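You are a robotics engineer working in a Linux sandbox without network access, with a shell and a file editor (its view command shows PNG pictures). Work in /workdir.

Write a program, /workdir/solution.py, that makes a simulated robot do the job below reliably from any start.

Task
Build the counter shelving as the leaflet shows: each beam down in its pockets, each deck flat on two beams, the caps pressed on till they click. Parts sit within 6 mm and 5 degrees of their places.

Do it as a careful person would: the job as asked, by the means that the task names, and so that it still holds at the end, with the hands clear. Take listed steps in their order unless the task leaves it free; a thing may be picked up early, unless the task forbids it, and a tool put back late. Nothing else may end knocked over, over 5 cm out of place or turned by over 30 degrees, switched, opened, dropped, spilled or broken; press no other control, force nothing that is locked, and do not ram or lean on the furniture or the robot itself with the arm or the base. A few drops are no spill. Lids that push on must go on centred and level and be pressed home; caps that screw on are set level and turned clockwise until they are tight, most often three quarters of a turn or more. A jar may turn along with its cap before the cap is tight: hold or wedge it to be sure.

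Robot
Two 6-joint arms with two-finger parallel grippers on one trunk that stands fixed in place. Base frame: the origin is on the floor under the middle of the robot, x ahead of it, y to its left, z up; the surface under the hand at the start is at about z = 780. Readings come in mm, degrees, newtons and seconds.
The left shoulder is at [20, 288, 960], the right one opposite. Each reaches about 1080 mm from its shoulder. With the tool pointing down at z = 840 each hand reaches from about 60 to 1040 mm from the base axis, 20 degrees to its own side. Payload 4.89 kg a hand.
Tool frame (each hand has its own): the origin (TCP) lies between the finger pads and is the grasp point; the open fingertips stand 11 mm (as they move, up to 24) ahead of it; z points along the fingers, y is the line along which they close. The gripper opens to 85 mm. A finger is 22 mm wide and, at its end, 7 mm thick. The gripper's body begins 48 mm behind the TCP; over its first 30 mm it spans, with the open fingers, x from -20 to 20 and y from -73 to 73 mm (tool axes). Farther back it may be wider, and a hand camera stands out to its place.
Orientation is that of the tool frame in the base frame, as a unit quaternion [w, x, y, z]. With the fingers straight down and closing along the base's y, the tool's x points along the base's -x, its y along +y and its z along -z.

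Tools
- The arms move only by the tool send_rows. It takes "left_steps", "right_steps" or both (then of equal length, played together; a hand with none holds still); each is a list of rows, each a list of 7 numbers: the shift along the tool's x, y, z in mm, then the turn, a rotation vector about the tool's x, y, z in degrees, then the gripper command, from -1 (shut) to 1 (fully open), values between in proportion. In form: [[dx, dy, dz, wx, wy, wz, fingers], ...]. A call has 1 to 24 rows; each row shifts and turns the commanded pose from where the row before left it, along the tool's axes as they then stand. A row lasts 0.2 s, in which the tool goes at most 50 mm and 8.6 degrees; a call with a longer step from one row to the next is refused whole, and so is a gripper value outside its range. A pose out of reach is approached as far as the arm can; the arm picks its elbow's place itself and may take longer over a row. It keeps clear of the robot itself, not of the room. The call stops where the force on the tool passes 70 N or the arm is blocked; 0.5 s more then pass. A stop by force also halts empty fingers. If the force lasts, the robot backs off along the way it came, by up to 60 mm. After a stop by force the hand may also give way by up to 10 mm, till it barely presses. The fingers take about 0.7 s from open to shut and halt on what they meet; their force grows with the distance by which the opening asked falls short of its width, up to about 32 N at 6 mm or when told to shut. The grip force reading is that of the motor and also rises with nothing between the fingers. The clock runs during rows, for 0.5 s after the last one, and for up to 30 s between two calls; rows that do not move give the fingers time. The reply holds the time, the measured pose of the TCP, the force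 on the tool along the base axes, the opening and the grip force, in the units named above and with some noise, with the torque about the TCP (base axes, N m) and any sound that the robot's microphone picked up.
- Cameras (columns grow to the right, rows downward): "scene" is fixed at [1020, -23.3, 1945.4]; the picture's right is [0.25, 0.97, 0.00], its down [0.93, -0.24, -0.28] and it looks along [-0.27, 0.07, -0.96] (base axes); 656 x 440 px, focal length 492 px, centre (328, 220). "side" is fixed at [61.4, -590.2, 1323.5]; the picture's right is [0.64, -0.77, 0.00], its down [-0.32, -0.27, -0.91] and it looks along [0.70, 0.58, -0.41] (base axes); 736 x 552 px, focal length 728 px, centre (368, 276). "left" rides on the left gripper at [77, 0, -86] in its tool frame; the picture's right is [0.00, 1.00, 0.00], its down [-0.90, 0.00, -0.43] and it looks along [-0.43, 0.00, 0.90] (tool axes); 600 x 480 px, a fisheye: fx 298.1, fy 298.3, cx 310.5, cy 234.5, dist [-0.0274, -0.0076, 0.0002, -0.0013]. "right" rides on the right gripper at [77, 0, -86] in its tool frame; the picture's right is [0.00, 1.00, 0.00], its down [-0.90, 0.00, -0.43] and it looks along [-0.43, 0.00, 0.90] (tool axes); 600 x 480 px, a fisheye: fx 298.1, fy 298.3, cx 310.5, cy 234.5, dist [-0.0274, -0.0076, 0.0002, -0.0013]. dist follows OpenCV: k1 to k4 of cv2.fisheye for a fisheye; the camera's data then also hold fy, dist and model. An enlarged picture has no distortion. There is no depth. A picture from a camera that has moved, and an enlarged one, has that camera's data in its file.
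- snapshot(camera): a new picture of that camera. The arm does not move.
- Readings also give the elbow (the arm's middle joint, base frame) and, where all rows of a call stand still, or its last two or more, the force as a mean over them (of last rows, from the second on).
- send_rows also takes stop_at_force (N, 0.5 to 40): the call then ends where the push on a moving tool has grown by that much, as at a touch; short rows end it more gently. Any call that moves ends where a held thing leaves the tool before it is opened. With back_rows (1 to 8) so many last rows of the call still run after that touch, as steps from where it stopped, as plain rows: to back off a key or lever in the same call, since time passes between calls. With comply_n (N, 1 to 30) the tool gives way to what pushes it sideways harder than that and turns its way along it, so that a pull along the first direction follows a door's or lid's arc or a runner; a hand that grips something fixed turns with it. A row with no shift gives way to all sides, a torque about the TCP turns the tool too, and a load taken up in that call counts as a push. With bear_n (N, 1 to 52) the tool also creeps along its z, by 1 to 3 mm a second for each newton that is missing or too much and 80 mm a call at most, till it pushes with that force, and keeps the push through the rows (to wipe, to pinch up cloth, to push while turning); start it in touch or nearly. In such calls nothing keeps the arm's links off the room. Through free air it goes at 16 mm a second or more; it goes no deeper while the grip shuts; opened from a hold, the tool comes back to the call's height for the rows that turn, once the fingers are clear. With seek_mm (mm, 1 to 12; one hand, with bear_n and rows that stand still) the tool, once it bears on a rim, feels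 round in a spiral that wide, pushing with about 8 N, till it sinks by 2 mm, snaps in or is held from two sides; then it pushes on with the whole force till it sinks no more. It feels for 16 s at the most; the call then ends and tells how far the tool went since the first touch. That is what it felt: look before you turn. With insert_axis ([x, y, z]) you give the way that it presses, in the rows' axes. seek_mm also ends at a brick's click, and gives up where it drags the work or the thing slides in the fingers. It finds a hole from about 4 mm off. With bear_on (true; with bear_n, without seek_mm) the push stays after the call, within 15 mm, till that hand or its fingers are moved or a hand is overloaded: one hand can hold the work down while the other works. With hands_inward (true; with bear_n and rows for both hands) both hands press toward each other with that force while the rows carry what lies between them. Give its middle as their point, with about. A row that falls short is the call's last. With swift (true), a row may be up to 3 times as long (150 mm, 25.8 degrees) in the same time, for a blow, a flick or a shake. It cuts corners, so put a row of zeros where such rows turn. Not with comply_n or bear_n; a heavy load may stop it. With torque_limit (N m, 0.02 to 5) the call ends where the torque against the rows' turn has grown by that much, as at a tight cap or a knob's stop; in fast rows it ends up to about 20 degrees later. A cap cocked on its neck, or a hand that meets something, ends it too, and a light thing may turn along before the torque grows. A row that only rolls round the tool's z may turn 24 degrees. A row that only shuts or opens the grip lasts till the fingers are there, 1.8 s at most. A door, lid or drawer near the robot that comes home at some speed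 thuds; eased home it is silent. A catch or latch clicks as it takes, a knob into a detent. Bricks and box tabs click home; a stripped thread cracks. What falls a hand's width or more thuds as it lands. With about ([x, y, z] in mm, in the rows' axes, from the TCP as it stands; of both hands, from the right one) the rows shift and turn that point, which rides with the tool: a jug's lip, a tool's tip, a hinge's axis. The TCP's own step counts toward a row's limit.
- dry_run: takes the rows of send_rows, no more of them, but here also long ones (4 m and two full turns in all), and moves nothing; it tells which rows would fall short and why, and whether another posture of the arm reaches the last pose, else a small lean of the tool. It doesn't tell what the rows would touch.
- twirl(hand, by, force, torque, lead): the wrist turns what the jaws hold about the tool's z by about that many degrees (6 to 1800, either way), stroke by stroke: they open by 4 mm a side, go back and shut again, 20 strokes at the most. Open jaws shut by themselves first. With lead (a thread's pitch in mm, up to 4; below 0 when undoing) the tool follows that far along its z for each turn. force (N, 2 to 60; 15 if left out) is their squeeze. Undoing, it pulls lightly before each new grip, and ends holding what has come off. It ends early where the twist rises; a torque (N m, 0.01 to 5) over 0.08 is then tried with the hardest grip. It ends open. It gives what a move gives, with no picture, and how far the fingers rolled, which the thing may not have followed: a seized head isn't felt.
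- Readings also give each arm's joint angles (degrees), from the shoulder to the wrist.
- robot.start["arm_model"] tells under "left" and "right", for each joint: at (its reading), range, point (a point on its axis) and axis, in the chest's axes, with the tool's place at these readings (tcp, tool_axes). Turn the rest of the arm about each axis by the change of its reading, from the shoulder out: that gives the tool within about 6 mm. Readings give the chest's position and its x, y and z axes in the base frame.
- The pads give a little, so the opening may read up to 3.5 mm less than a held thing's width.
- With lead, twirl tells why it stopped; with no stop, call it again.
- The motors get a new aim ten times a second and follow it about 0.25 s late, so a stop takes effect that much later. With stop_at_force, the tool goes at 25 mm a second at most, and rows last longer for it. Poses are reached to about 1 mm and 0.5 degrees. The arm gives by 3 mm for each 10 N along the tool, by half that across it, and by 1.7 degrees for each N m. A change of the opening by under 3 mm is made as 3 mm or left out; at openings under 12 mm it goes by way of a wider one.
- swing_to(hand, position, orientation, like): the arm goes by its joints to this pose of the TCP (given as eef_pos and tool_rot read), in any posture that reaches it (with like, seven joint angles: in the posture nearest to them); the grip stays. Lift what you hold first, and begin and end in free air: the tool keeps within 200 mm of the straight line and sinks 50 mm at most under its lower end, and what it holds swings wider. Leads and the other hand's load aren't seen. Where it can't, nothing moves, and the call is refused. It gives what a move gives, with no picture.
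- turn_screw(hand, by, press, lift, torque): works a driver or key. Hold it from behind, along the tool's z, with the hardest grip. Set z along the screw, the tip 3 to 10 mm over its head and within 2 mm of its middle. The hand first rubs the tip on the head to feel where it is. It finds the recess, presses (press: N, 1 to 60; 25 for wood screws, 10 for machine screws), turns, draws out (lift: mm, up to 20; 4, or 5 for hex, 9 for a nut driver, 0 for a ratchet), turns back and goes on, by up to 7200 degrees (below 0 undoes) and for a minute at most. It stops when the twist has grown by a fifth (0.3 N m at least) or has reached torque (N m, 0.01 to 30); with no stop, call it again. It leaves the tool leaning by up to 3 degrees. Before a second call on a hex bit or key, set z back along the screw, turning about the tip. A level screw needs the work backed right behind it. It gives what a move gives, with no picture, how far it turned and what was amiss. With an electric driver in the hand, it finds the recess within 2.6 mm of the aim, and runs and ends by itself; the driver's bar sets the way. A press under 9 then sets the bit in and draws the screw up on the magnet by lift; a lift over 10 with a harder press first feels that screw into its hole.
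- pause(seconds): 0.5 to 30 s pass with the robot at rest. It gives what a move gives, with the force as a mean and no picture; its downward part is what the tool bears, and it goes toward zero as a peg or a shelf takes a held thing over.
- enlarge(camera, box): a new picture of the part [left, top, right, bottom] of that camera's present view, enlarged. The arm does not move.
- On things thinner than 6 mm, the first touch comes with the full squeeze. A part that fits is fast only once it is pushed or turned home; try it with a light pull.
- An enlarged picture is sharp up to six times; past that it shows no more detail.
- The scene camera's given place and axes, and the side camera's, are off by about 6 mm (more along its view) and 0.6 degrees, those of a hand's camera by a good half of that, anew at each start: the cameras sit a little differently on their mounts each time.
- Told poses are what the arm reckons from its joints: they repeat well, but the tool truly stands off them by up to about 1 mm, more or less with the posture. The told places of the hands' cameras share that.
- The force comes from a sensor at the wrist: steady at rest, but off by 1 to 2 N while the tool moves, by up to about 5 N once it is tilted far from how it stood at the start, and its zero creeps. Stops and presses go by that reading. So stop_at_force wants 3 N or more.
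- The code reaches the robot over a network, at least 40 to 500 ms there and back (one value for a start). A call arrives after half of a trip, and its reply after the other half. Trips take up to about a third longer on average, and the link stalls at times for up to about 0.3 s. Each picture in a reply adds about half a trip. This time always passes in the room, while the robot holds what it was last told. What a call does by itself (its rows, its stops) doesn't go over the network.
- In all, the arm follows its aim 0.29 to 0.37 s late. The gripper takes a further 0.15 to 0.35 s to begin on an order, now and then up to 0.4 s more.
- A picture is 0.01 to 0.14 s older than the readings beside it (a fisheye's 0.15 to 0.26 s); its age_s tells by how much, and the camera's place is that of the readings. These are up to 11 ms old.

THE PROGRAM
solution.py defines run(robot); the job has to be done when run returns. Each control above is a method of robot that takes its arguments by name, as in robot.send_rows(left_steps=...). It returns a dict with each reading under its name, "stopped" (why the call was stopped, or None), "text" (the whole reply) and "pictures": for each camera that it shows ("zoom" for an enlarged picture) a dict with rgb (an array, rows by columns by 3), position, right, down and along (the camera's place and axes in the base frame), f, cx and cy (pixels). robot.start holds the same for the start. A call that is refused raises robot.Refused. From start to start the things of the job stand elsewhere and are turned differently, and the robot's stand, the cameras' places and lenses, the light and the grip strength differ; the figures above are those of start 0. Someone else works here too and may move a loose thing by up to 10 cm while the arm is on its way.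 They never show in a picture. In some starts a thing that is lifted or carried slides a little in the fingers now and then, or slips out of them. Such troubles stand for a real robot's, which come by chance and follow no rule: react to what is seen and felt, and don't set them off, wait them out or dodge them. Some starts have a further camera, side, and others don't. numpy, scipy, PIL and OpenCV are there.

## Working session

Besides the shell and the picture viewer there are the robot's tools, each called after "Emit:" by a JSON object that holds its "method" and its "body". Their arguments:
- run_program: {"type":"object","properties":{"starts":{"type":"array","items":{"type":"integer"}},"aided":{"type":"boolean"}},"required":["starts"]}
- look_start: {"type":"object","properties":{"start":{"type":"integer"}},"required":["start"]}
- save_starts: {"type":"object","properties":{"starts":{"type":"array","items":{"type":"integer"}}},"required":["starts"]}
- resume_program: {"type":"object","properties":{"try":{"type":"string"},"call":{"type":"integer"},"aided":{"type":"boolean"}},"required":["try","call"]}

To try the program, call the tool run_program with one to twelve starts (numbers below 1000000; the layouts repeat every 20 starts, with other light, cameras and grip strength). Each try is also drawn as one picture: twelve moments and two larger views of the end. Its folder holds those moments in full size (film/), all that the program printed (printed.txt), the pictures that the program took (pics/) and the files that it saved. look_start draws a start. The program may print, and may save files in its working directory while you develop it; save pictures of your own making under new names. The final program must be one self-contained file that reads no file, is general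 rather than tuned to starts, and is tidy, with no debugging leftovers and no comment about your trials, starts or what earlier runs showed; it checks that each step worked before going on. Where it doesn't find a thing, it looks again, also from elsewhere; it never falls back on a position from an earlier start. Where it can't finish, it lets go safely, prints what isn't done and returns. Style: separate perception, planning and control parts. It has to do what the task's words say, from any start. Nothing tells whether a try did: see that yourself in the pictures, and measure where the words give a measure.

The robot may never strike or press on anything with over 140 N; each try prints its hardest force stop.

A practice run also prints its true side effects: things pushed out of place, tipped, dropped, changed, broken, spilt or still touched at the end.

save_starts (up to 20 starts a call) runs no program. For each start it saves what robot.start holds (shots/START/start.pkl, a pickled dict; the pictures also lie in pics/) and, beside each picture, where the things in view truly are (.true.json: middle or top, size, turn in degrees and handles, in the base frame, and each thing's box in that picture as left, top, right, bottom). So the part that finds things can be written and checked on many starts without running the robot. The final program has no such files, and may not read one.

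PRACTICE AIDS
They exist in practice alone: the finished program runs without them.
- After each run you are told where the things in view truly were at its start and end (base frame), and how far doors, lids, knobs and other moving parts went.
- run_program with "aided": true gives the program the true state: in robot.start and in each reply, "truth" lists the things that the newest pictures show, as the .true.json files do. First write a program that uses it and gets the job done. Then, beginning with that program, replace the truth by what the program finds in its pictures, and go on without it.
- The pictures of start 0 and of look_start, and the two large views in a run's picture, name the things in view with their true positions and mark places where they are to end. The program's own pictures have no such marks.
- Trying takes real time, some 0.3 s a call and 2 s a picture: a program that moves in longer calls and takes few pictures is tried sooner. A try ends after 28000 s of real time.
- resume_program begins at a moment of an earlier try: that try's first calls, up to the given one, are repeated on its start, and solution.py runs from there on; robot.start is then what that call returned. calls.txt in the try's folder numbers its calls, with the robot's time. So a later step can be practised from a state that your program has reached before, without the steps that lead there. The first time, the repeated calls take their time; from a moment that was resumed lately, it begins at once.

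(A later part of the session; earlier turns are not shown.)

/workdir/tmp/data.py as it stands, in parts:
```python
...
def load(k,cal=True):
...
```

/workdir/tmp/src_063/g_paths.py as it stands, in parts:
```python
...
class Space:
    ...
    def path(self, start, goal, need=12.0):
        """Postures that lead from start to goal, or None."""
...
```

```bash
cd /workdir; cd tmp; cat > lp.py <<'E'
import glob,os,json,sys
run,n0=sys.argv[1],int(sys.argv[2])
fs=sorted(glob.glob(f'/workdir/runs/{run}/pics/*_zoom.png'),key=lambda f:int(os.path.basename(f).split('_')[0]))
calls=[l.split() for l in open(f'/workdir/runs/{run}/calls.txt')]
en=[c for c in calls if c[3]=='enlarge']
print(len(fs),len(en))
for i,f in enumerate(fs):
    j=json.load(open(f[:-3]+'json'))
    if i+1>=n0: print(f'p{i+1} c{en[i][0]} t{float(en[i][1]):.0f}',[round(x) for x in j['position']],end=' | ')
E
python3 lp.py 063_start311 250; echo; echo; python3 lp.py 063_start314 240
```

```text
418 418
p250 c651 t1409 [481, 74, 1048] | p251 c652 t1409 [481, 74, 1048] | p252 c653 t1410 [454, 150, 1270] | p253 c658 t1418 [452, 62, 1022] | p254 c659 t1419 [454, 150, 1270] | p255 c663 t1431 [606, 298, 990] | p256 c665 t1435 [726, 331, 990] | p257 c668 t1443 [571, 376, 982] | p258 c673 t1453 [571, 375, 973] | p259 c676 t1462 [579, 49, 1196] | p260 c677 t1463 [655, -233, 1159] | p261 c679 t1465 [578, 50, 1199] | p262 c680 t1465 [655, -233, 1159] | p263 c683 t1469 [577, 51, 1164] | p264 c684 t1470 [577, 51, 1164] | p265 c685 t1470 [655, -233, 1159] | p266 c690 t1478 [581, 50, 1180] | p267 c691 t1478 [655, -233, 1159] | p268 c695 t1492 [634, -204, 952] | p269 c697 t1497 [646, -111, 966] | p270 c701 t1508 [635, -261, 942] | p271 c706 t1518 [636, -237, 934] | p272 c709 t1528 [696, 55, 1192] | p273 c710 t1528 [414, 159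, 1171] | p274 c713 t1533 [695, 57, 1152] | p275 c714 t1533 [695, 57, 1152] | p276 c715 t1534 [414, 159, 1171] | p277 c717 t1536 [696, 53, 1146] | p278 c718 t1536 [696, 54, 1146] | p279 c719 t1536 [414, 159, 1171] | p280 c728 t1551 [695, 42, 1150] | p281 c729 t1551 [414, 159, 1171] | p282 c733 t1566 [633, -167, 950] | p283 c735 t1572 [707, -110, 964] | p284 c739 t1582 [700, -311, 872] | p285 c744 t1592 [698, -263, 884] | p286 c747 t1601 [695, -193, 1133] | p287 c748 t1602 [412, -60, 1172] | p288 c751 t1606 [693, -191, 1094] | p289 c752 t1607 [693, -191, 1094] | p290 c753 t1607 [412, -60, 1172] | p291 c755 t1609 [692, -191, 1097] | p292 c756 t1609 [692, -191, 1097] | p293 c757 t1609 [412, -60, 1172] | p294 c767 t1626 [692, -214, 1093] | p295 c768 t1626 [412, -60, 1172] | p296 c771 t1638 [620, 215, 953] | p297 c773 t1643 [647, 313, 953] | p298 c776 t1649 [651, 232, 990] | p299 c781 t1659 [637, 230, 980] | p300 c785 t1670 [707, 307, 1109] | p301 c787 t1674 [777, 429, 984] | p302 c789 t1680 [446, 297, 1055] | p303 c791 t1686 [565, 418, 1055] | p304 c793 t1689 [745, 347, 1109] | p305 c795 t1694 [536, 227, 1109] | p306 c798 t1704 [610, 106, 1180] | p307 c800 t1707 [659, -35, 1170] | p308 c802 t1710 [690, -345, 1171] | p309 c804 t1714 [760, -585, 1141] | p310 c806 t1716 [870, -464, 1150] | p311 c808 t1720 [780, -205, 1200] | p312 c810 t1724 [760, -365, 1190] | p313 c812 t1727 [680, -555, 1170] | p314 c815 t1734 [640, 36, 1181] | p315 c817 t1738 [659, 186, 1170] | p316 c819 t1741 [690, 496, 1170] | p317 c821 t1744 [841, 624, 1150] | p318 c823 t1748 [779, 356, 1200] | p319 c825 t1751 [760, 516, 1191] | p320 c827 t1756 [584, 734, 1170] | p321 c831 t1780 [907, 101, 1203] | p322 c833 t1786 [985, 342, 910] | p323 c838 t1804 [905, 1, 1201] | p324 c842 t1819 [569, 321, 952] | p325 c844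 t1823 [667, 294, 952] | p326 c848 t1835 [617, 335, 972] | p327 c854 t1848 [685, 334, 961] | p328 c857 t1858 [615, 238, 1215] | p329 c858 t1858 [332, 158, 1172] | p330 c860 t1860 [617, 236, 1214] | p331 c861 t1860 [332, 158, 1172] | p332 c864 t1865 [617, 236, 1174] | p333 c865 t1866 [617, 236, 1174] | p334 c866 t1866 [332, 158, 1172] | p335 c875 t1880 [617, 238, 1178] | p336 c876 t1880 [332, 158, 1172] | p337 c879 t1888 [610, 106, 1180] | p338 c881 t1892 [659, -35, 1171] | p339 c883 t1895 [690, -345, 1173] | p340 c885 t1899 [760, -584, 1144] | p341 c887 t1902 [870, -465, 1150] | p342 c889 t1906 [779, -205, 1201] | p343 c891 t1909 [760, -366, 1190] | p344 c893 t1912 [680, -555, 1169] | p345 c896 t1919 [640, 36, 1180] | p346 c898 t1923 [660, 185, 1170] | p347 c900 t1926 [690, 496, 1170] | p348 c902 t1930 [842, 624, 1150] | p349 c904 t1934 [780, 355, 1200] | p350 c906 t1937 [760, 515, 1190] | p351 c908 t1954 [907, 101, 1202] | p352 c910 t1961 [984, 342, 909] | p353 c915 t1978 [908, 0, 1204] | p354 c917 t1986 [564, 156, 1057] | p355 c919 t1989 [509, 25, 1034] | p356 c921 t1993 [390, 121, 992] | p357 c923 t2000 [611, 106, 1180] | p358 c925 t2003 [660, -34, 1170] | p359 c927 t2006 [691, -344, 1170] | p360 c929 t2010 [761, -584, 1141] | p361 c931 t2012 [871, -464, 1150] | p362 c933 t2016 [781, -204, 1200] | p363 c935 t2019 [761, -364, 1191] | p364 c937 t2023 [682, -555, 1171] | p365 c940 t2030 [641, 35, 1180] | p366 c942 t2033 [661, 185, 1171] | p367 c944 t2037 [691, 495, 1170] | p368 c946 t2040 [842, 624, 1150] | p369 c948 t2044 [780, 354, 1200] | p370 c950 t2047 [760, 516, 1190] | p371 c952 t2052 [585, 734, 1170] | p372 c955 t2074 [908, 100, 1202] | p373 c957 t2080 [986, 341, 908] | p374 c962 t2097 [907, 1, 1202] | p375 c964 t2105 [563, 156, 1052] | p376 c966 t2108 [508, 25,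 1031] | p377 c968 t2112 [389, 119, 989] | p378 c970 t2119 [610, 107, 1179] | p379 c972 t2123 [660, -34, 1170] | p380 c974 t2126 [690, -345, 1170] | p381 c976 t2130 [761, -585, 1141] | p382 c978 t2132 [871, -464, 1150] | p383 c980 t2136 [781, -205, 1200] | p384 c982 t2139 [761, -365, 1191] | p385 c984 t2143 [682, -555, 1170] | p386 c987 t2150 [640, 35, 1180] | p387 c989 t2154 [660, 185, 1170] | p388 c991 t2156 [691, 495, 1169] | p389 c993 t2160 [842, 624, 1150] | p390 c995 t2164 [781, 356, 1200] | p391 c997 t2167 [761, 515, 1190] | p392 c999 t2184 [908, 100, 1201] | p393 c1003 t2197 [906, 2, 1201] | p394 c1005 t2202 [1011, -311, 936] | p395 c1009 t2217 [509, 215, 1032] | p396 c1011 t2221 [651, 272, 989] | p397 c1013 t2227 [564, 85, 1054] | p398 c1016 t2239 [611, 106, 1180] | p399 c1018 t2243 [660, -35, 1170] | p400 c1020 t2246 [691, -345, 1171] | p401 c1022 t2250 [761, -585, 1141] | p402 c1024 t2252 [872, -465, 1151] | p403 c1026 t2256 [780, -206, 1200] | p404 c1028 t2259 [760, -366, 1190] | p405 c1030 t2262 [682, -556, 1171] | p406 c1033 t2270 [641, 36, 1181] | p407 c1035 t2273 [661, 186, 1170] | p408 c1037 t2276 [692, 495, 1170] | p409 c1039 t2280 [842, 624, 1149] | p410 c1041 t2284 [781, 356, 1199] | p411 c1043 t2287 [761, 516, 1189] | p412 c1045 t2292 [585, 734, 1170] | p413 c1048 t2314 [909, 101, 1201] | p414 c1050 t2321 [986, 343, 908] | p415 c1055 t2337 [907, 0, 1201] | p416 c1057 t2345 [562, 156, 1053] | p417 c1059 t2348 [508, 24, 1032] | p418 c1061 t2352 [389, 119, 989] | 

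434 434
p240 c653 t1506 [330, 147, 1138] | p241 c659 t1514 [620, 24, 1180] | p242 c660 t1515 [620, 24, 1180] | p243 c661 t1515 [330, 146, 1138] | p244 c666 t1523 [621, 37, 1183] | p245 c667 t1523 [330, 147, 1138] | p246 c670 t1534 [882, 366, 986] | p247 c672 t1537 [974, 435, 1004] | p248 c676 t1549 [928, 511, 967] | p249 c681 t1559 [930, 498, 957] | p250 c684 t1568 [564, 50, 1184] | p251 c685 t1568 [609, -227, 1159] | p252 c687 t1570 [565, 50, 1187] | p253 c688 t1570 [609, -227, 1159] | p254 c691 t1575 [565, 50, 1151] | p255 c692 t1575 [565, 50, 1151] | p256 c693 t1575 [609, -227, 1159] | p257 c698 t1583 [562, 49, 1167] | p258 c699 t1583 [609, -227, 1159] | p259 c703 t1600 [669, 234, 967] | p260 c706 t1607 [717, 316, 952] | p261 c712 t1626 [747, 211, 973] | p262 c717 t1636 [748, 215, 963] | p263 c720 t1646 [700, 84, 1214] | p264 c721 t1646 [417, 159, 1172] | p265 c723 t1649 [700, 104, 1237] | p266 c724 t1649 [417, 159, 1172] | p267 c727 t1654 [700, 104, 1198] | p268 c728 t1654 [700, 104, 1198] | p269 c729 t1654 [417, 159, 1172] | p270 c731 t1656 [699, 100, 1195] | p271 c732 t1656 [699, 100, 1195] | p272 c733 t1656 [417, 159, 1172] | p273 c743 t1675 [560, 164, 1110] | p274 c745 t1680 [770, 284, 1109] | p275 c747 t1684 [589, 354, 1056] | p276 c751 t1700 [598, -192, 951] | p277 c753 t1704 [696, -166, 951] | p278 c757 t1715 [632, -252, 949] | p279 c762 t1724 [634, -234, 942] | p280 c765 t1729 [643, -263, 1109] | p281 c767 t1732 [782, -366, 985] | p282 c769 t1736 [700, -447, 851] | p283 c771 t1740 [720, -382, 922] | p284 c773 t1744 [666, -298, 1054] | p285 c775 t1748 [424, -217, 985] | p286 c777 t1757 [619, -198, 952] | p287 c779 t1761 [717, -224, 952] | p288 c782 t1775 [585, 296, 951] | p289 c784 t1778 [641, 222, 966] | p290 c789 t1792 [552, 204, 972] | p291 c794 t1801 [554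, 202, 962] | p292 c800 t1820 [700, 236, 1211] | p293 c801 t1821 [352, 161, 1194] | p294 c804 t1825 [700, 235, 1173] | p295 c805 t1826 [700, 235, 1173] | p296 c806 t1826 [352, 161, 1194] | p297 c808 t1828 [700, 235, 1171] | p298 c809 t1828 [700, 235, 1171] | p299 c810 t1828 [352, 161, 1194] | p300 c813 t1832 [700, 236, 1165] | p301 c814 t1832 [352, 161, 1194] | p302 c822 t1843 [702, 236, 1194] | p303 c823 t1843 [352, 161, 1194] | p304 c826 t1853 [688, -110, 963] | p305 c828 t1856 [762, -167, 948] | p306 c832 t1868 [696, -245, 951] | p307 c837 t1877 [698, -231, 944] | p308 c840 t1886 [700, -161, 1190] | p309 c841 t1887 [418, -60, 1171] | p310 c843 t1889 [699, -162, 1194] | p311 c844 t1889 [418, -60, 1171] | p312 c847 t1894 [699, -162, 1152] | p313 c848 t1894 [699, -162, 1152] | p314 c849 t1894 [418, -60, 1171] | p315 c858 t1908 [698, -167, 1158] | p316 c859 t1908 [418, -60, 1171] | p317 c862 t1917 [715, -223, 952] | p318 c864 t1921 [618, -198, 952] | p319 c867 t1927 [699, -165, 992] | p320 c872 t1937 [666, -159, 991] | p321 c875 t1947 [486, 160, 1097] | p322 c876 t1947 [618, 415, 1226] | p323 c879 t1952 [485, 160, 1054] | p324 c880 t1952 [485, 160, 1054] | p325 c881 t1952 [618, 415, 1226] | p326 c891 t1967 [458, 161, 1042] | p327 c892 t1967 [618, 415, 1226] | p328 c895 t1976 [611, 107, 1180] | p329 c897 t1979 [660, -35, 1170] | p330 c899 t1982 [689, -344, 1170] | p331 c901 t1986 [759, -584, 1140] | p332 c903 t1988 [869, -464, 1150] | p333 c905 t1992 [779, -204, 1199] | p334 c907 t1995 [759, -365, 1190] | p335 c909 t1998 [679, -554, 1170] | p336 c912 t2005 [641, 35, 1180] | p337 c914 t2008 [659, 186, 1169] | p338 c916 t2012 [688, 497, 1168] | p339 c918 t2015 [759, 735, 1141] | p340 c920 t2018 [841, 624, 1151] | p341 c922 t2021 [781, 356, 1201] | p342 c924 t2024 [760, 516,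 1191] | p343 c927 t2044 [699, 86, 1214] | p344 c929 t2047 [627, 157, 1215] | p345 c932 t2057 [560, 401, 986] | p346 c934 t2061 [806, 450, 924] | p347 c936 t2066 [770, 280, 1109] | p348 c939 t2076 [612, 107, 1180] | p349 c941 t2079 [660, -34, 1170] | p350 c943 t2082 [690, -344, 1170] | p351 c945 t2086 [758, -584, 1140] | p352 c947 t2088 [868, -465, 1149] | p353 c949 t2092 [779, -205, 1199] | p354 c951 t2095 [759, -365, 1189] | p355 c953 t2098 [679, -555, 1169] | p356 c956 t2105 [641, 36, 1180] | p357 c958 t2108 [661, 186, 1170] | p358 c960 t2112 [690, 496, 1171] | p359 c962 t2115 [841, 624, 1151] | p360 c964 t2119 [781, 356, 1201] | p361 c966 t2122 [760, 516, 1192] | p362 c968 t2138 [933, 200, 1169] | p363 c973 t2153 [932, -101, 1166] | p364 c975 t2159 [950, -243, 907] | p365 c980 t2176 [876, 334, 991] | p366 c982 t2180 [789, 428, 886] | p367 c986 t2193 [745, 438, 829] | p368 c989 t2211 [699, 86, 1214] | p369 c991 t2214 [627, 158, 1214] | p370 c994 t2223 [560, 401, 986] | p371 c996 t2229 [768, 280, 1110] | p372 c998 t2234 [839, 402, 986] | p373 c1002 t2248 [611, 107, 1179] | p374 c1004 t2252 [660, -33, 1169] | p375 c1006 t2255 [689, -344, 1169] | p376 c1008 t2258 [758, -584, 1139] | p377 c1010 t2261 [869, -464, 1149] | p378 c1012 t2264 [780, -205, 1198] | p379 c1014 t2267 [759, -365, 1189] | p380 c1016 t2270 [678, -554, 1169] | p381 c1019 t2278 [640, 35, 1180] | p382 c1021 t2281 [660, 186, 1170] | p383 c1023 t2284 [690, 496, 1172] | p384 c1025 t2288 [840, 626, 1151] | p385 c1027 t2291 [780, 356, 1201] | p386 c1029 t2294 [759, 516, 1192] | p387 c1032 t2300 [584, 734, 1170] | p388 c1036 t2323 [932, 201, 1168] | p389 c1041 t2338 [931, -102, 1166] | p390 c1043 t2343 [950, -243, 908] | p391 c1047 t2359 [876, 335, 990] | p392 c1051 t2371 [873, 413, 885] | p393 c1054 t2382 [744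, 437, 828] | p394 c1057 t2398 [612, 107, 1178] | p395 c1059 t2401 [660, -34, 1168] | p396 c1061 t2404 [689, -344, 1169] | p397 c1063 t2408 [758, -584, 1138] | p398 c1065 t2410 [869, -464, 1149] | p399 c1067 t2414 [779, -205, 1198] | p400 c1069 t2417 [758, -364, 1188] | p401 c1071 t2420 [681, -554, 1171] | p402 c1074 t2427 [641, 36, 1180] | p403 c1076 t2430 [661, 186, 1170] | p404 c1078 t2433 [690, 496, 1170] | p405 c1080 t2437 [841, 625, 1150] | p406 c1082 t2440 [780, 356, 1200] | p407 c1084 t2443 [760, 516, 1190] | p408 c1086 t2459 [933, 201, 1168] | p409 c1091 t2474 [932, -101, 1167] | p410 c1093 t2479 [951, -243, 909] | p411 c1098 t2496 [876, 334, 990] | p412 c1100 t2501 [790, 428, 886] | p413 c1104 t2514 [745, 437, 829] | p414 c1107 t2526 [612, 106, 1180] | p415 c1109 t2530 [661, -34, 1169] | p416 c1111 t2533 [691, -345, 1170] | p417 c1113 t2536 [762, -585, 1141] | p418 c1115 t2538 [871, -465, 1149] | p419 c1117 t2542 [781, -205, 1200] | p420 c1119 t2545 [761, -365, 1189] | p421 c1121 t2548 [682, -555, 1170] | p422 c1124 t2555 [641, 35, 1180] | p423 c1126 t2558 [662, 185, 1171] | p424 c1128 t2562 [691, 495, 1171] | p425 c1130 t2565 [842, 624, 1152] | p426 c1132 t2569 [781, 356, 1201] | p427 c1134 t2572 [761, 516, 1191] | p428 c1137 t2577 [584, 734, 1170] | p429 c1141 t2600 [933, 200, 1168] | p430 c1146 t2614 [932, -101, 1167] | p431 c1148 t2620 [951, -242, 907] | p432 c1152 t2635 [877, 333, 989] | p433 c1154 t2640 [874, 412, 885] | p434 c1157 t2651 [746, 436, 828] | 
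```

View /workdir/runs/063_start311/film.png

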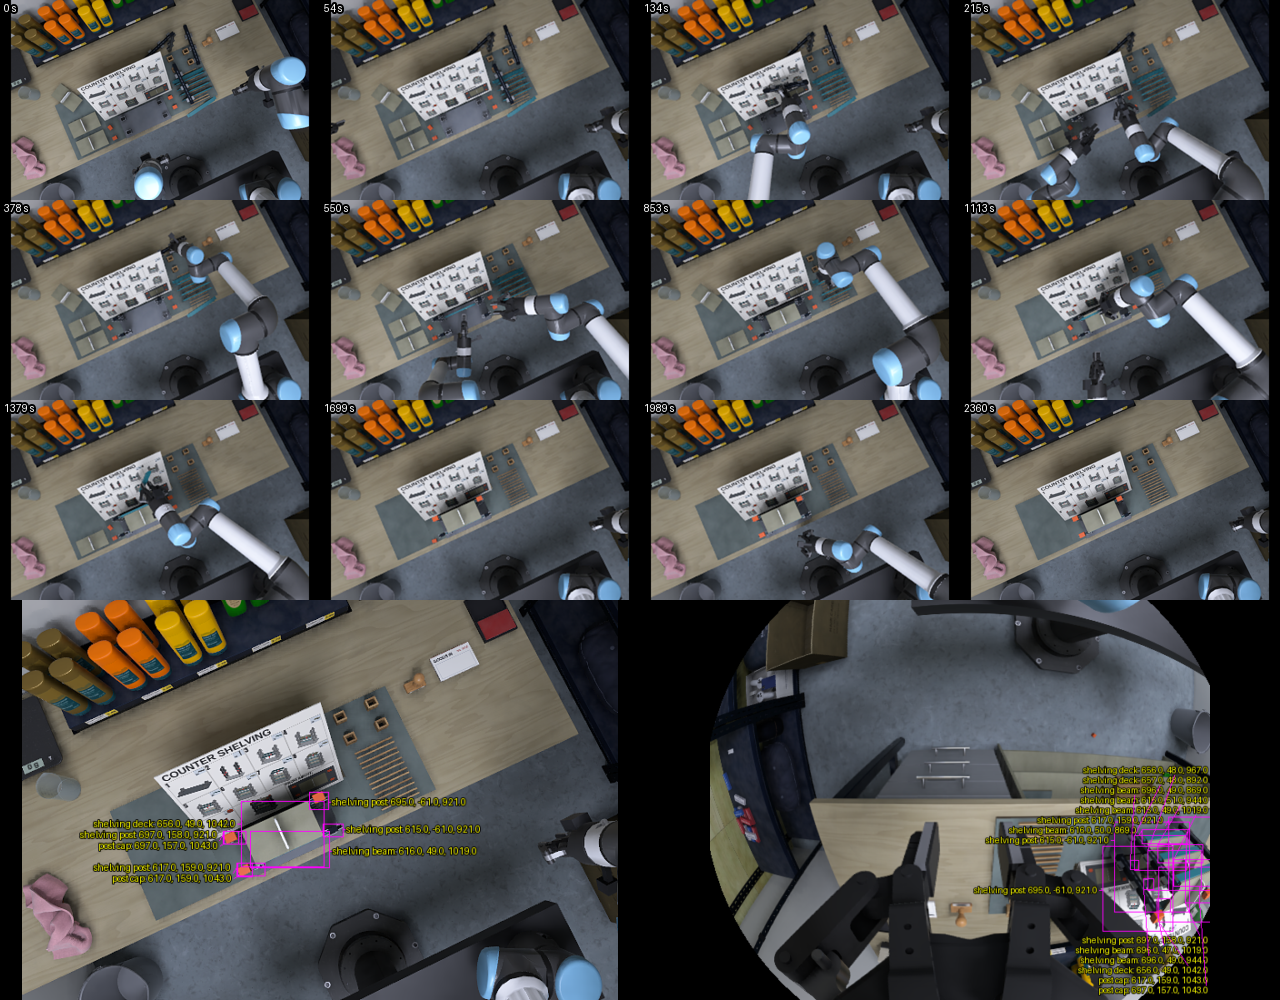

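View /workdir/runs/063_start314/film.png

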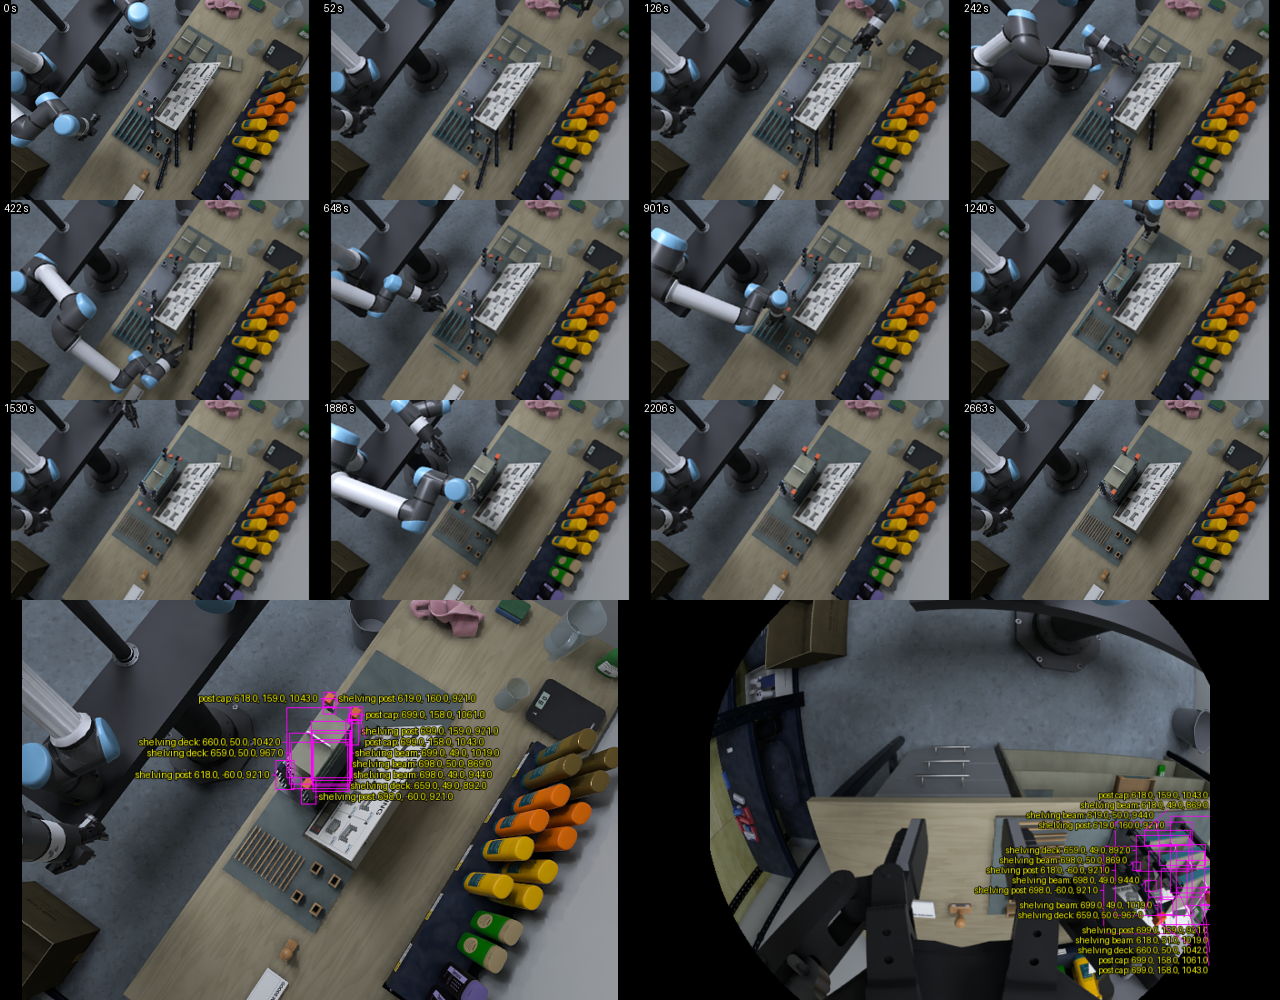

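```bash
cd /workdir/tmp; export OMP_NUM_THREADS=1; python3 pp.py 063_start311 m2.png 6 0.5 296-305 324-331; python3 pp.py 063_start314 m3.png 8 0.4 259-303; sed -n '770,786p' ../runs/063_start311/calls.txt | tr '\n' ';'; echo; sed -n '704,746p' ../runs/063_start314/calls.txt | tr '\n' ';'; echo;  sed -n '754,766p' ../runs/063_start314/calls.txt | tr '\n' ';'; echo; sed -n '794,824p' ../runs/063_start314/calls.txt | tr '\n' ';'; cat ../src/k_arm.py
```

```text
770 1638.1 s send_rows;771 1638.2 s enlarge;772 1642.8 s send_rows;773 1643.0 s enlarge;774 1645.3 s send_rows;775 1649.2 s send_rows;776 1649.3 s enlarge;777 1651.4 s send_rows;778 1653.8 s send_rows;779 1655.3 s send_rows;780 1658.9 s send_rows;781 1659.0 s enlarge;782 1661.3 s send_rows;783 1665.5 s send_rows;784 1670.0 s send_rows;785 1670.1 s enlarge;786 1673.6 s send_rows;
704 1605.5 s send_rows;705 1607.2 s send_rows;706 1607.3 s enlarge;707 1611.1 s send_rows;708 1613.0 s send_rows;709 1618.9 s send_rows;710 1624.4 s send_rows;711 1625.5 s send_rows;712 1625.6 s enlarge;713 1627.6 s send_rows;714 1629.9 s send_rows;715 1631.9 s send_rows;716 1635.6 s send_rows;717 1635.7 s enlarge;718 1641.0 s send_rows;719 1646.0 s send_rows;720 1646.0 s enlarge;721 1646.2 s enlarge;722 1648.8 s send_rows;723 1648.9 s enlarge;724 1649.0 s enlarge;725 1650.8 s send_rows;726 1653.7 s send_rows;727 1653.8 s enlarge;728 1653.9 s enlarge;729 1654.0 s enlarge;730 1655.7 s send_rows;731 1655.8 s enlarge;732 1655.9 s enlarge;733 1656.0 s enlarge;734 1657.7 s send_rows;735 1660.4 s send_rows;736 1661.8 s send_rows;737 1663.1 s send_rows;738 1664.5 s send_rows;739 1665.5 s send_rows;740 1670.6 s send_rows;741 1671.7 s send_rows;742 1674.7 s send_rows;743 1674.8 s enlarge;744 1680.1 s send_rows;745 1680.2 s enlarge;746 1683.5 s send_rows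;
754 1707.2 s send_rows;755 1712.8 s send_rows;756 1714.8 s send_rows;757 1714.9 s enlarge;758 1716.8 s send_rows;759 1719.2 s send_rows;760 1720.5 s send_rows;761 1724.3 s send_rows;762 1724.3 s enlarge;763 1726.5 s send_rows;764 1728.8 s send_rows;765 1728.8 s enlarge;766 1732.2 s send_rows;
794 1801.4 s enlarge;795 1807.1 s send_rows;796 1808.6 s send_rows;797 1814.2 s send_rows;798 1815.5 s send_rows;799 1820.4 s send_rows;800 1820.5 s enlarge;801 1820.6 s enlarge;802 1822.4 s send_rows;803 1825.3 s send_rows;804 1825.4 s enlarge;805 1825.5 s enlarge;806 1825.7 s enlarge;807 1827.7 s send_rows;808 1827.8 s enlarge;809 1827.9 s enlarge;810 1828.0 s enlarge;811 1830.0 s send_rows;812 1831.5 s send_rows;813 1831.6 s enlarge;814 1831.7 s enlarge;815 1833.5 s send_rows;816 1834.9 s send_rows;817 1836.2 s send_rows;818 1837.5 s send_rows;819 1839.1 s send_rows;820 1840.4 s send_rows;821 1842.6 s send_rows;822 1842.6 s enlarge;823 1842.7 s enlarge;824 1847.8 s send_rows;

# ---------------------------------------------------------------- control: arms and cameras

class Trouble(Exception):
    """A step didn't go as planned."""


class Lost(Trouble):
    """A part has left the fingers of a hand."""

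    def __init__(self, arm):
        super().__init__(f"a part has slipped out of the {arm.side} hand")
        self.place = arm.T[:3, 3]


class Arm:
    """Turns tool poses into rows, and keeps track of the commanded pose and of what the hand holds."""

    def __init__(self, rig, side):
        self.rig, self.side = rig, side
        self.kinematics = Kinematics(side, rig.robot.start)
        self.aim, self.opening, self.load = self.T, min(self.width, MAX_OPENING), None
        self.grip, self.trail, self.barred = 0.0, [], []
        self.shoulder = self.kinematics.base * self.kinematics.flip
        resting = pose((400, 450 if side == "left" else -450, TABLE_Z + 370), np.diag([-1.0, 1.0, -1.0]))
        self.resting = next(q for q in self.kinematics.inverse(resting) if q[4] > 0)

    def reading(self, name):
        return np.array(self.rig.reply[f"{self.side}_{name}"], float)

    @property
    def T(self):
        w, x, y, z = self.reading("tool_rot")
        return pose(self.reading("eef_pos"), Rotation.from_quat([x, y, z, w]).as_matrix())

    @property
    def q(self):
        return self.reading("joint angles")[[0, 1, 3, 4, 5, 6]]

    @property
    def force(self):
        return self.reading("ft_force")

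    @property
    def width(self):
        return float(self.reading("grip_width"))

    @property
    def other(self):
        return self.rig.arms["left" if self.side == "right" else "right"]

    def held(self):
        return Thing(self.load.shape, self.T @ self.load.T)

    def hand(self, T=None):
        return Thing(hand_shape(max(round(self.width), 0)), self.T if T is None else T)

    def sees(self, point):
        """Whether the hand itself leaves its camera a clear line to a point."""
        return not Solids([self.hand()]).hide((self.T @ CAMERA_MOUNT)[:3, 3], point[None])[0]

    def spheres(self, q):
        T, joints = self.kinematics.chain(q)
        limbs, wrist = link_spheres(joints)
        load = [moved(T, self.load.spheres()[::3])] if self.load else []
        return np.vstack([limbs + LIMB_BERTH, wrist, moved(T, hand_spheres(round(MAX_OPENING))[::4]), *load])

    def parked(self):
        return self.spheres(self.resting)

    @property
    def parked_other(self):
        """The other arm once it has made way. It stays over the bench while it holds something."""
        return self.other.spheres(self.other.q) if self.other.load else self.other.parked

    def space(self, solids):
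        return Space(self.kinematics, solids, self.other.spheres(self.other.q), self.width, self.load)

    def back_off(self, solids):
        """Feels its way out of a tight place."""
        door = self.space(solids).exit(self.T)
        if gap(door, self.T)[0] > 1:
            self.reach(door, 5.0, stop_at_force=8)

    def go(self, q, solids):
        """Goes round the solids to a posture, the last stretch by feel if it is tight. Tells whether there was a way."""
        self.back_off(solids)
        space, goal = self.space(solids), self.kinematics.forward(q)
        door = space.exit(goal)
        points = space.path(self.q, q if door is goal else space.posture(door))
        if not points or any(sweep(points[-1], barred) < 30 for barred in self.barred):
            return False
        self.follow(points, space)
        if door is not goal:
            self.creep(goal)
        return True

    def park(self, solids):
        if not self.load and sweep(self.q, self.resting) > 30 and not self.go(self.resting, solids):
            raise Trouble(f"the {self.side} arm has no way back")

    def send(self, poses, **options):
        """Goes through the poses, a row each. Returns why it was stopped, or None."""
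        fingers = 2 * self.opening / MAX_OPENING - 1
        for first in range(0, len(poses), 24):
            chunk = [self.aim, *poses[first:first + 24]]
            steps = [inv(a) @ b for a, b in zip(chunk, chunk[1:])]
            rows = [[*np.round(s[:3, 3], 3).tolist(), *np.round(turn_of(s[:3, :3]), 4).tolist(), fingers] for s in steps]
            reply = self.rig.call("send_rows", **{self.side + "_steps": rows}, **options)
            stopped = reply["stopped"] or ("it leant on something" if " leant on " in reply["text"] else None)
            self.aim = self.T if stopped else chunk[-1]
            if "thud" in str(reply.get("heard")):
                self.rig.stirred.append(chunk[len(chunk) // 2][:3, 3])
            if self.load and self.width < 0.5 * self.grip:
                self.load = None
                raise Lost(self)
            if stopped:
                return stopped
        distance, angle = gap(self.T, self.aim)
        if distance > 3 + 0.7 * np.linalg.norm(self.force) or angle > 2 + 3 * np.linalg.norm(self.reading("wrist_torque")) \
                or not self.kinematics.inverse(self.aim):
            # Where the arm falls short of a pose, later rows count from where it got.
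            self.aim = self.T
        return None

    def follow(self, points, space):
        """Moves through postures, easing in and out, and the slower the less room the hand has."""
        fine = [self.kinematics.forward(a + (b - a) * t) for a, b in zip(points, points[1:])
                for t in np.linspace(0, 1, 2 + int(sweep(a, b) / 3))[1:]]
        rooms = np.repeat([min(space.hand_room(T, 55), space.load_room(T, 55)) for T in fine[::4]], 4)
        speeds = np.clip(0.75 * rooms + 5, 18, 45)
        steps = [gap(a, b) for a, b in zip([self.aim] + fine, fine)]
        rows = np.cumsum([max(d / speed, a / min(7.0, speed / 4)) for (d, a), speed in zip(steps, speeds)])
        marks = np.r_[0.5, np.linspace(0.5, rows[-1] - 0.4, 1 + math.ceil(max(rows[-1] - 0.9, 0)))[1:]]
        poses = [fine[min(i, len(fine) - 1)] for i in np.searchsorted(rows, marks)] + [fine[-1]] * 3
        self.trail = []
        stopped = self.send(poses)
        if stopped:
            # Something isn't where it was thought to be: all is to be looked over, and this goal isn't tried again.
            self.rig.shaken = True
            self.barred += [points[-1]] * (points[-1] is not self.resting)
            self.rest()
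            raise Trouble(f"the {self.side} arm was stopped: {stopped}")
        if gap(self.T, self.aim)[0] > 3:
            self.aim = self.T

    def straight(self, T, speed=20.0, settle=0, **options):
        """Moves the tool along a line. Returns why it was stopped, or None."""
        distance, angle = gap(self.aim, T)
        self.trail.append(self.aim)
        count = max(1, math.ceil(max(distance / speed, angle / min(7.0, speed / 2))))
        return self.send([blend(self.aim, T, (i + 1) / count) for i in range(count)] + [T] * settle, **options)

    def reach(self, T, speed=20.0, settle=2, **options):
        """As straight, but makes up for the offset between the commanded and the measured pose."""
        return self.straight(pose(T[:3, 3] + self.aim[:3, 3] - self.T[:3, 3], T[:3, :3] @ self.T[:3, :3].T @ self.aim[:3, :3]),
                             speed, settle, **options)

    def creep(self, T, force=6.0, speed=5.0):
        """Reaches a pose by feel, where nothing should be in the way."""
        if self.reach(T, speed, stop_at_force=force):
            self.rest()
            raise Trouble(f"the {self.side} hand met something")

    def retrace(self, mark=0):
        """Goes back along its straight moves, to where it stood when it had made so many of them."""
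        for T in self.trail[mark:][::-1]:
            if gap(self.aim, T)[0] > 3:
                self.straight(T, 5.0, stop_at_force=12)
        del self.trail[mark:]

    def rest(self, rows=3):
        self.send([self.aim] * rows)

    def set_opening(self, opening):
        self.opening = float(np.clip(opening, 0, MAX_OPENING))
        self.send([self.aim])


class Rig:
    """The robot's arms and cameras and its latest readings.

    It notes the places where parts may have been stirred unseen, and whether the fixtures may have been shaken."""

    def __init__(self, robot):
        self.robot, self.reply, self.sounds, self.stirred, self.shaken = robot, robot.start, [], [], False
        self.arms = {side: Arm(self, side) for side in ("right", "left")}
        self.cameras = {name: Camera(p) for name, p in robot.start["pictures"].items()}

    def call(self, control, **arguments):
        try:
            self.reply = getattr(self.robot, control)(**arguments)
        except self.robot.Refused as refusal:
            raise Trouble(f"{control} was refused: {refusal}") from refusal
        if self.reply.get("heard"):
            self.sounds.append(str(self.reply["heard"]))
        return self.reply

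    @property
    def time(self):
        return self.reply["time_s"]

    def loads(self):
        return [arm.held() for arm in self.arms.values() if arm.load]

    def picture(self, name, crop):
        zoom = self.robot.enlarge(camera=name, box=crop)["pictures"]["zoom"]
        return View(zoom, self.cameras[name], [arm.hand() for arm in self.arms.values()] + self.loads(), self.arms[name].width)

    def picture_of(self, arm, points):
        """An enlarged picture of those points that a hand's camera has in view, or None."""
        camera = self.cameras[arm.side]
        crop = camera.crop(apply(inv(arm.T @ CAMERA_MOUNT @ camera.correction), points))
        return crop and self.picture(arm.side, crop)
```

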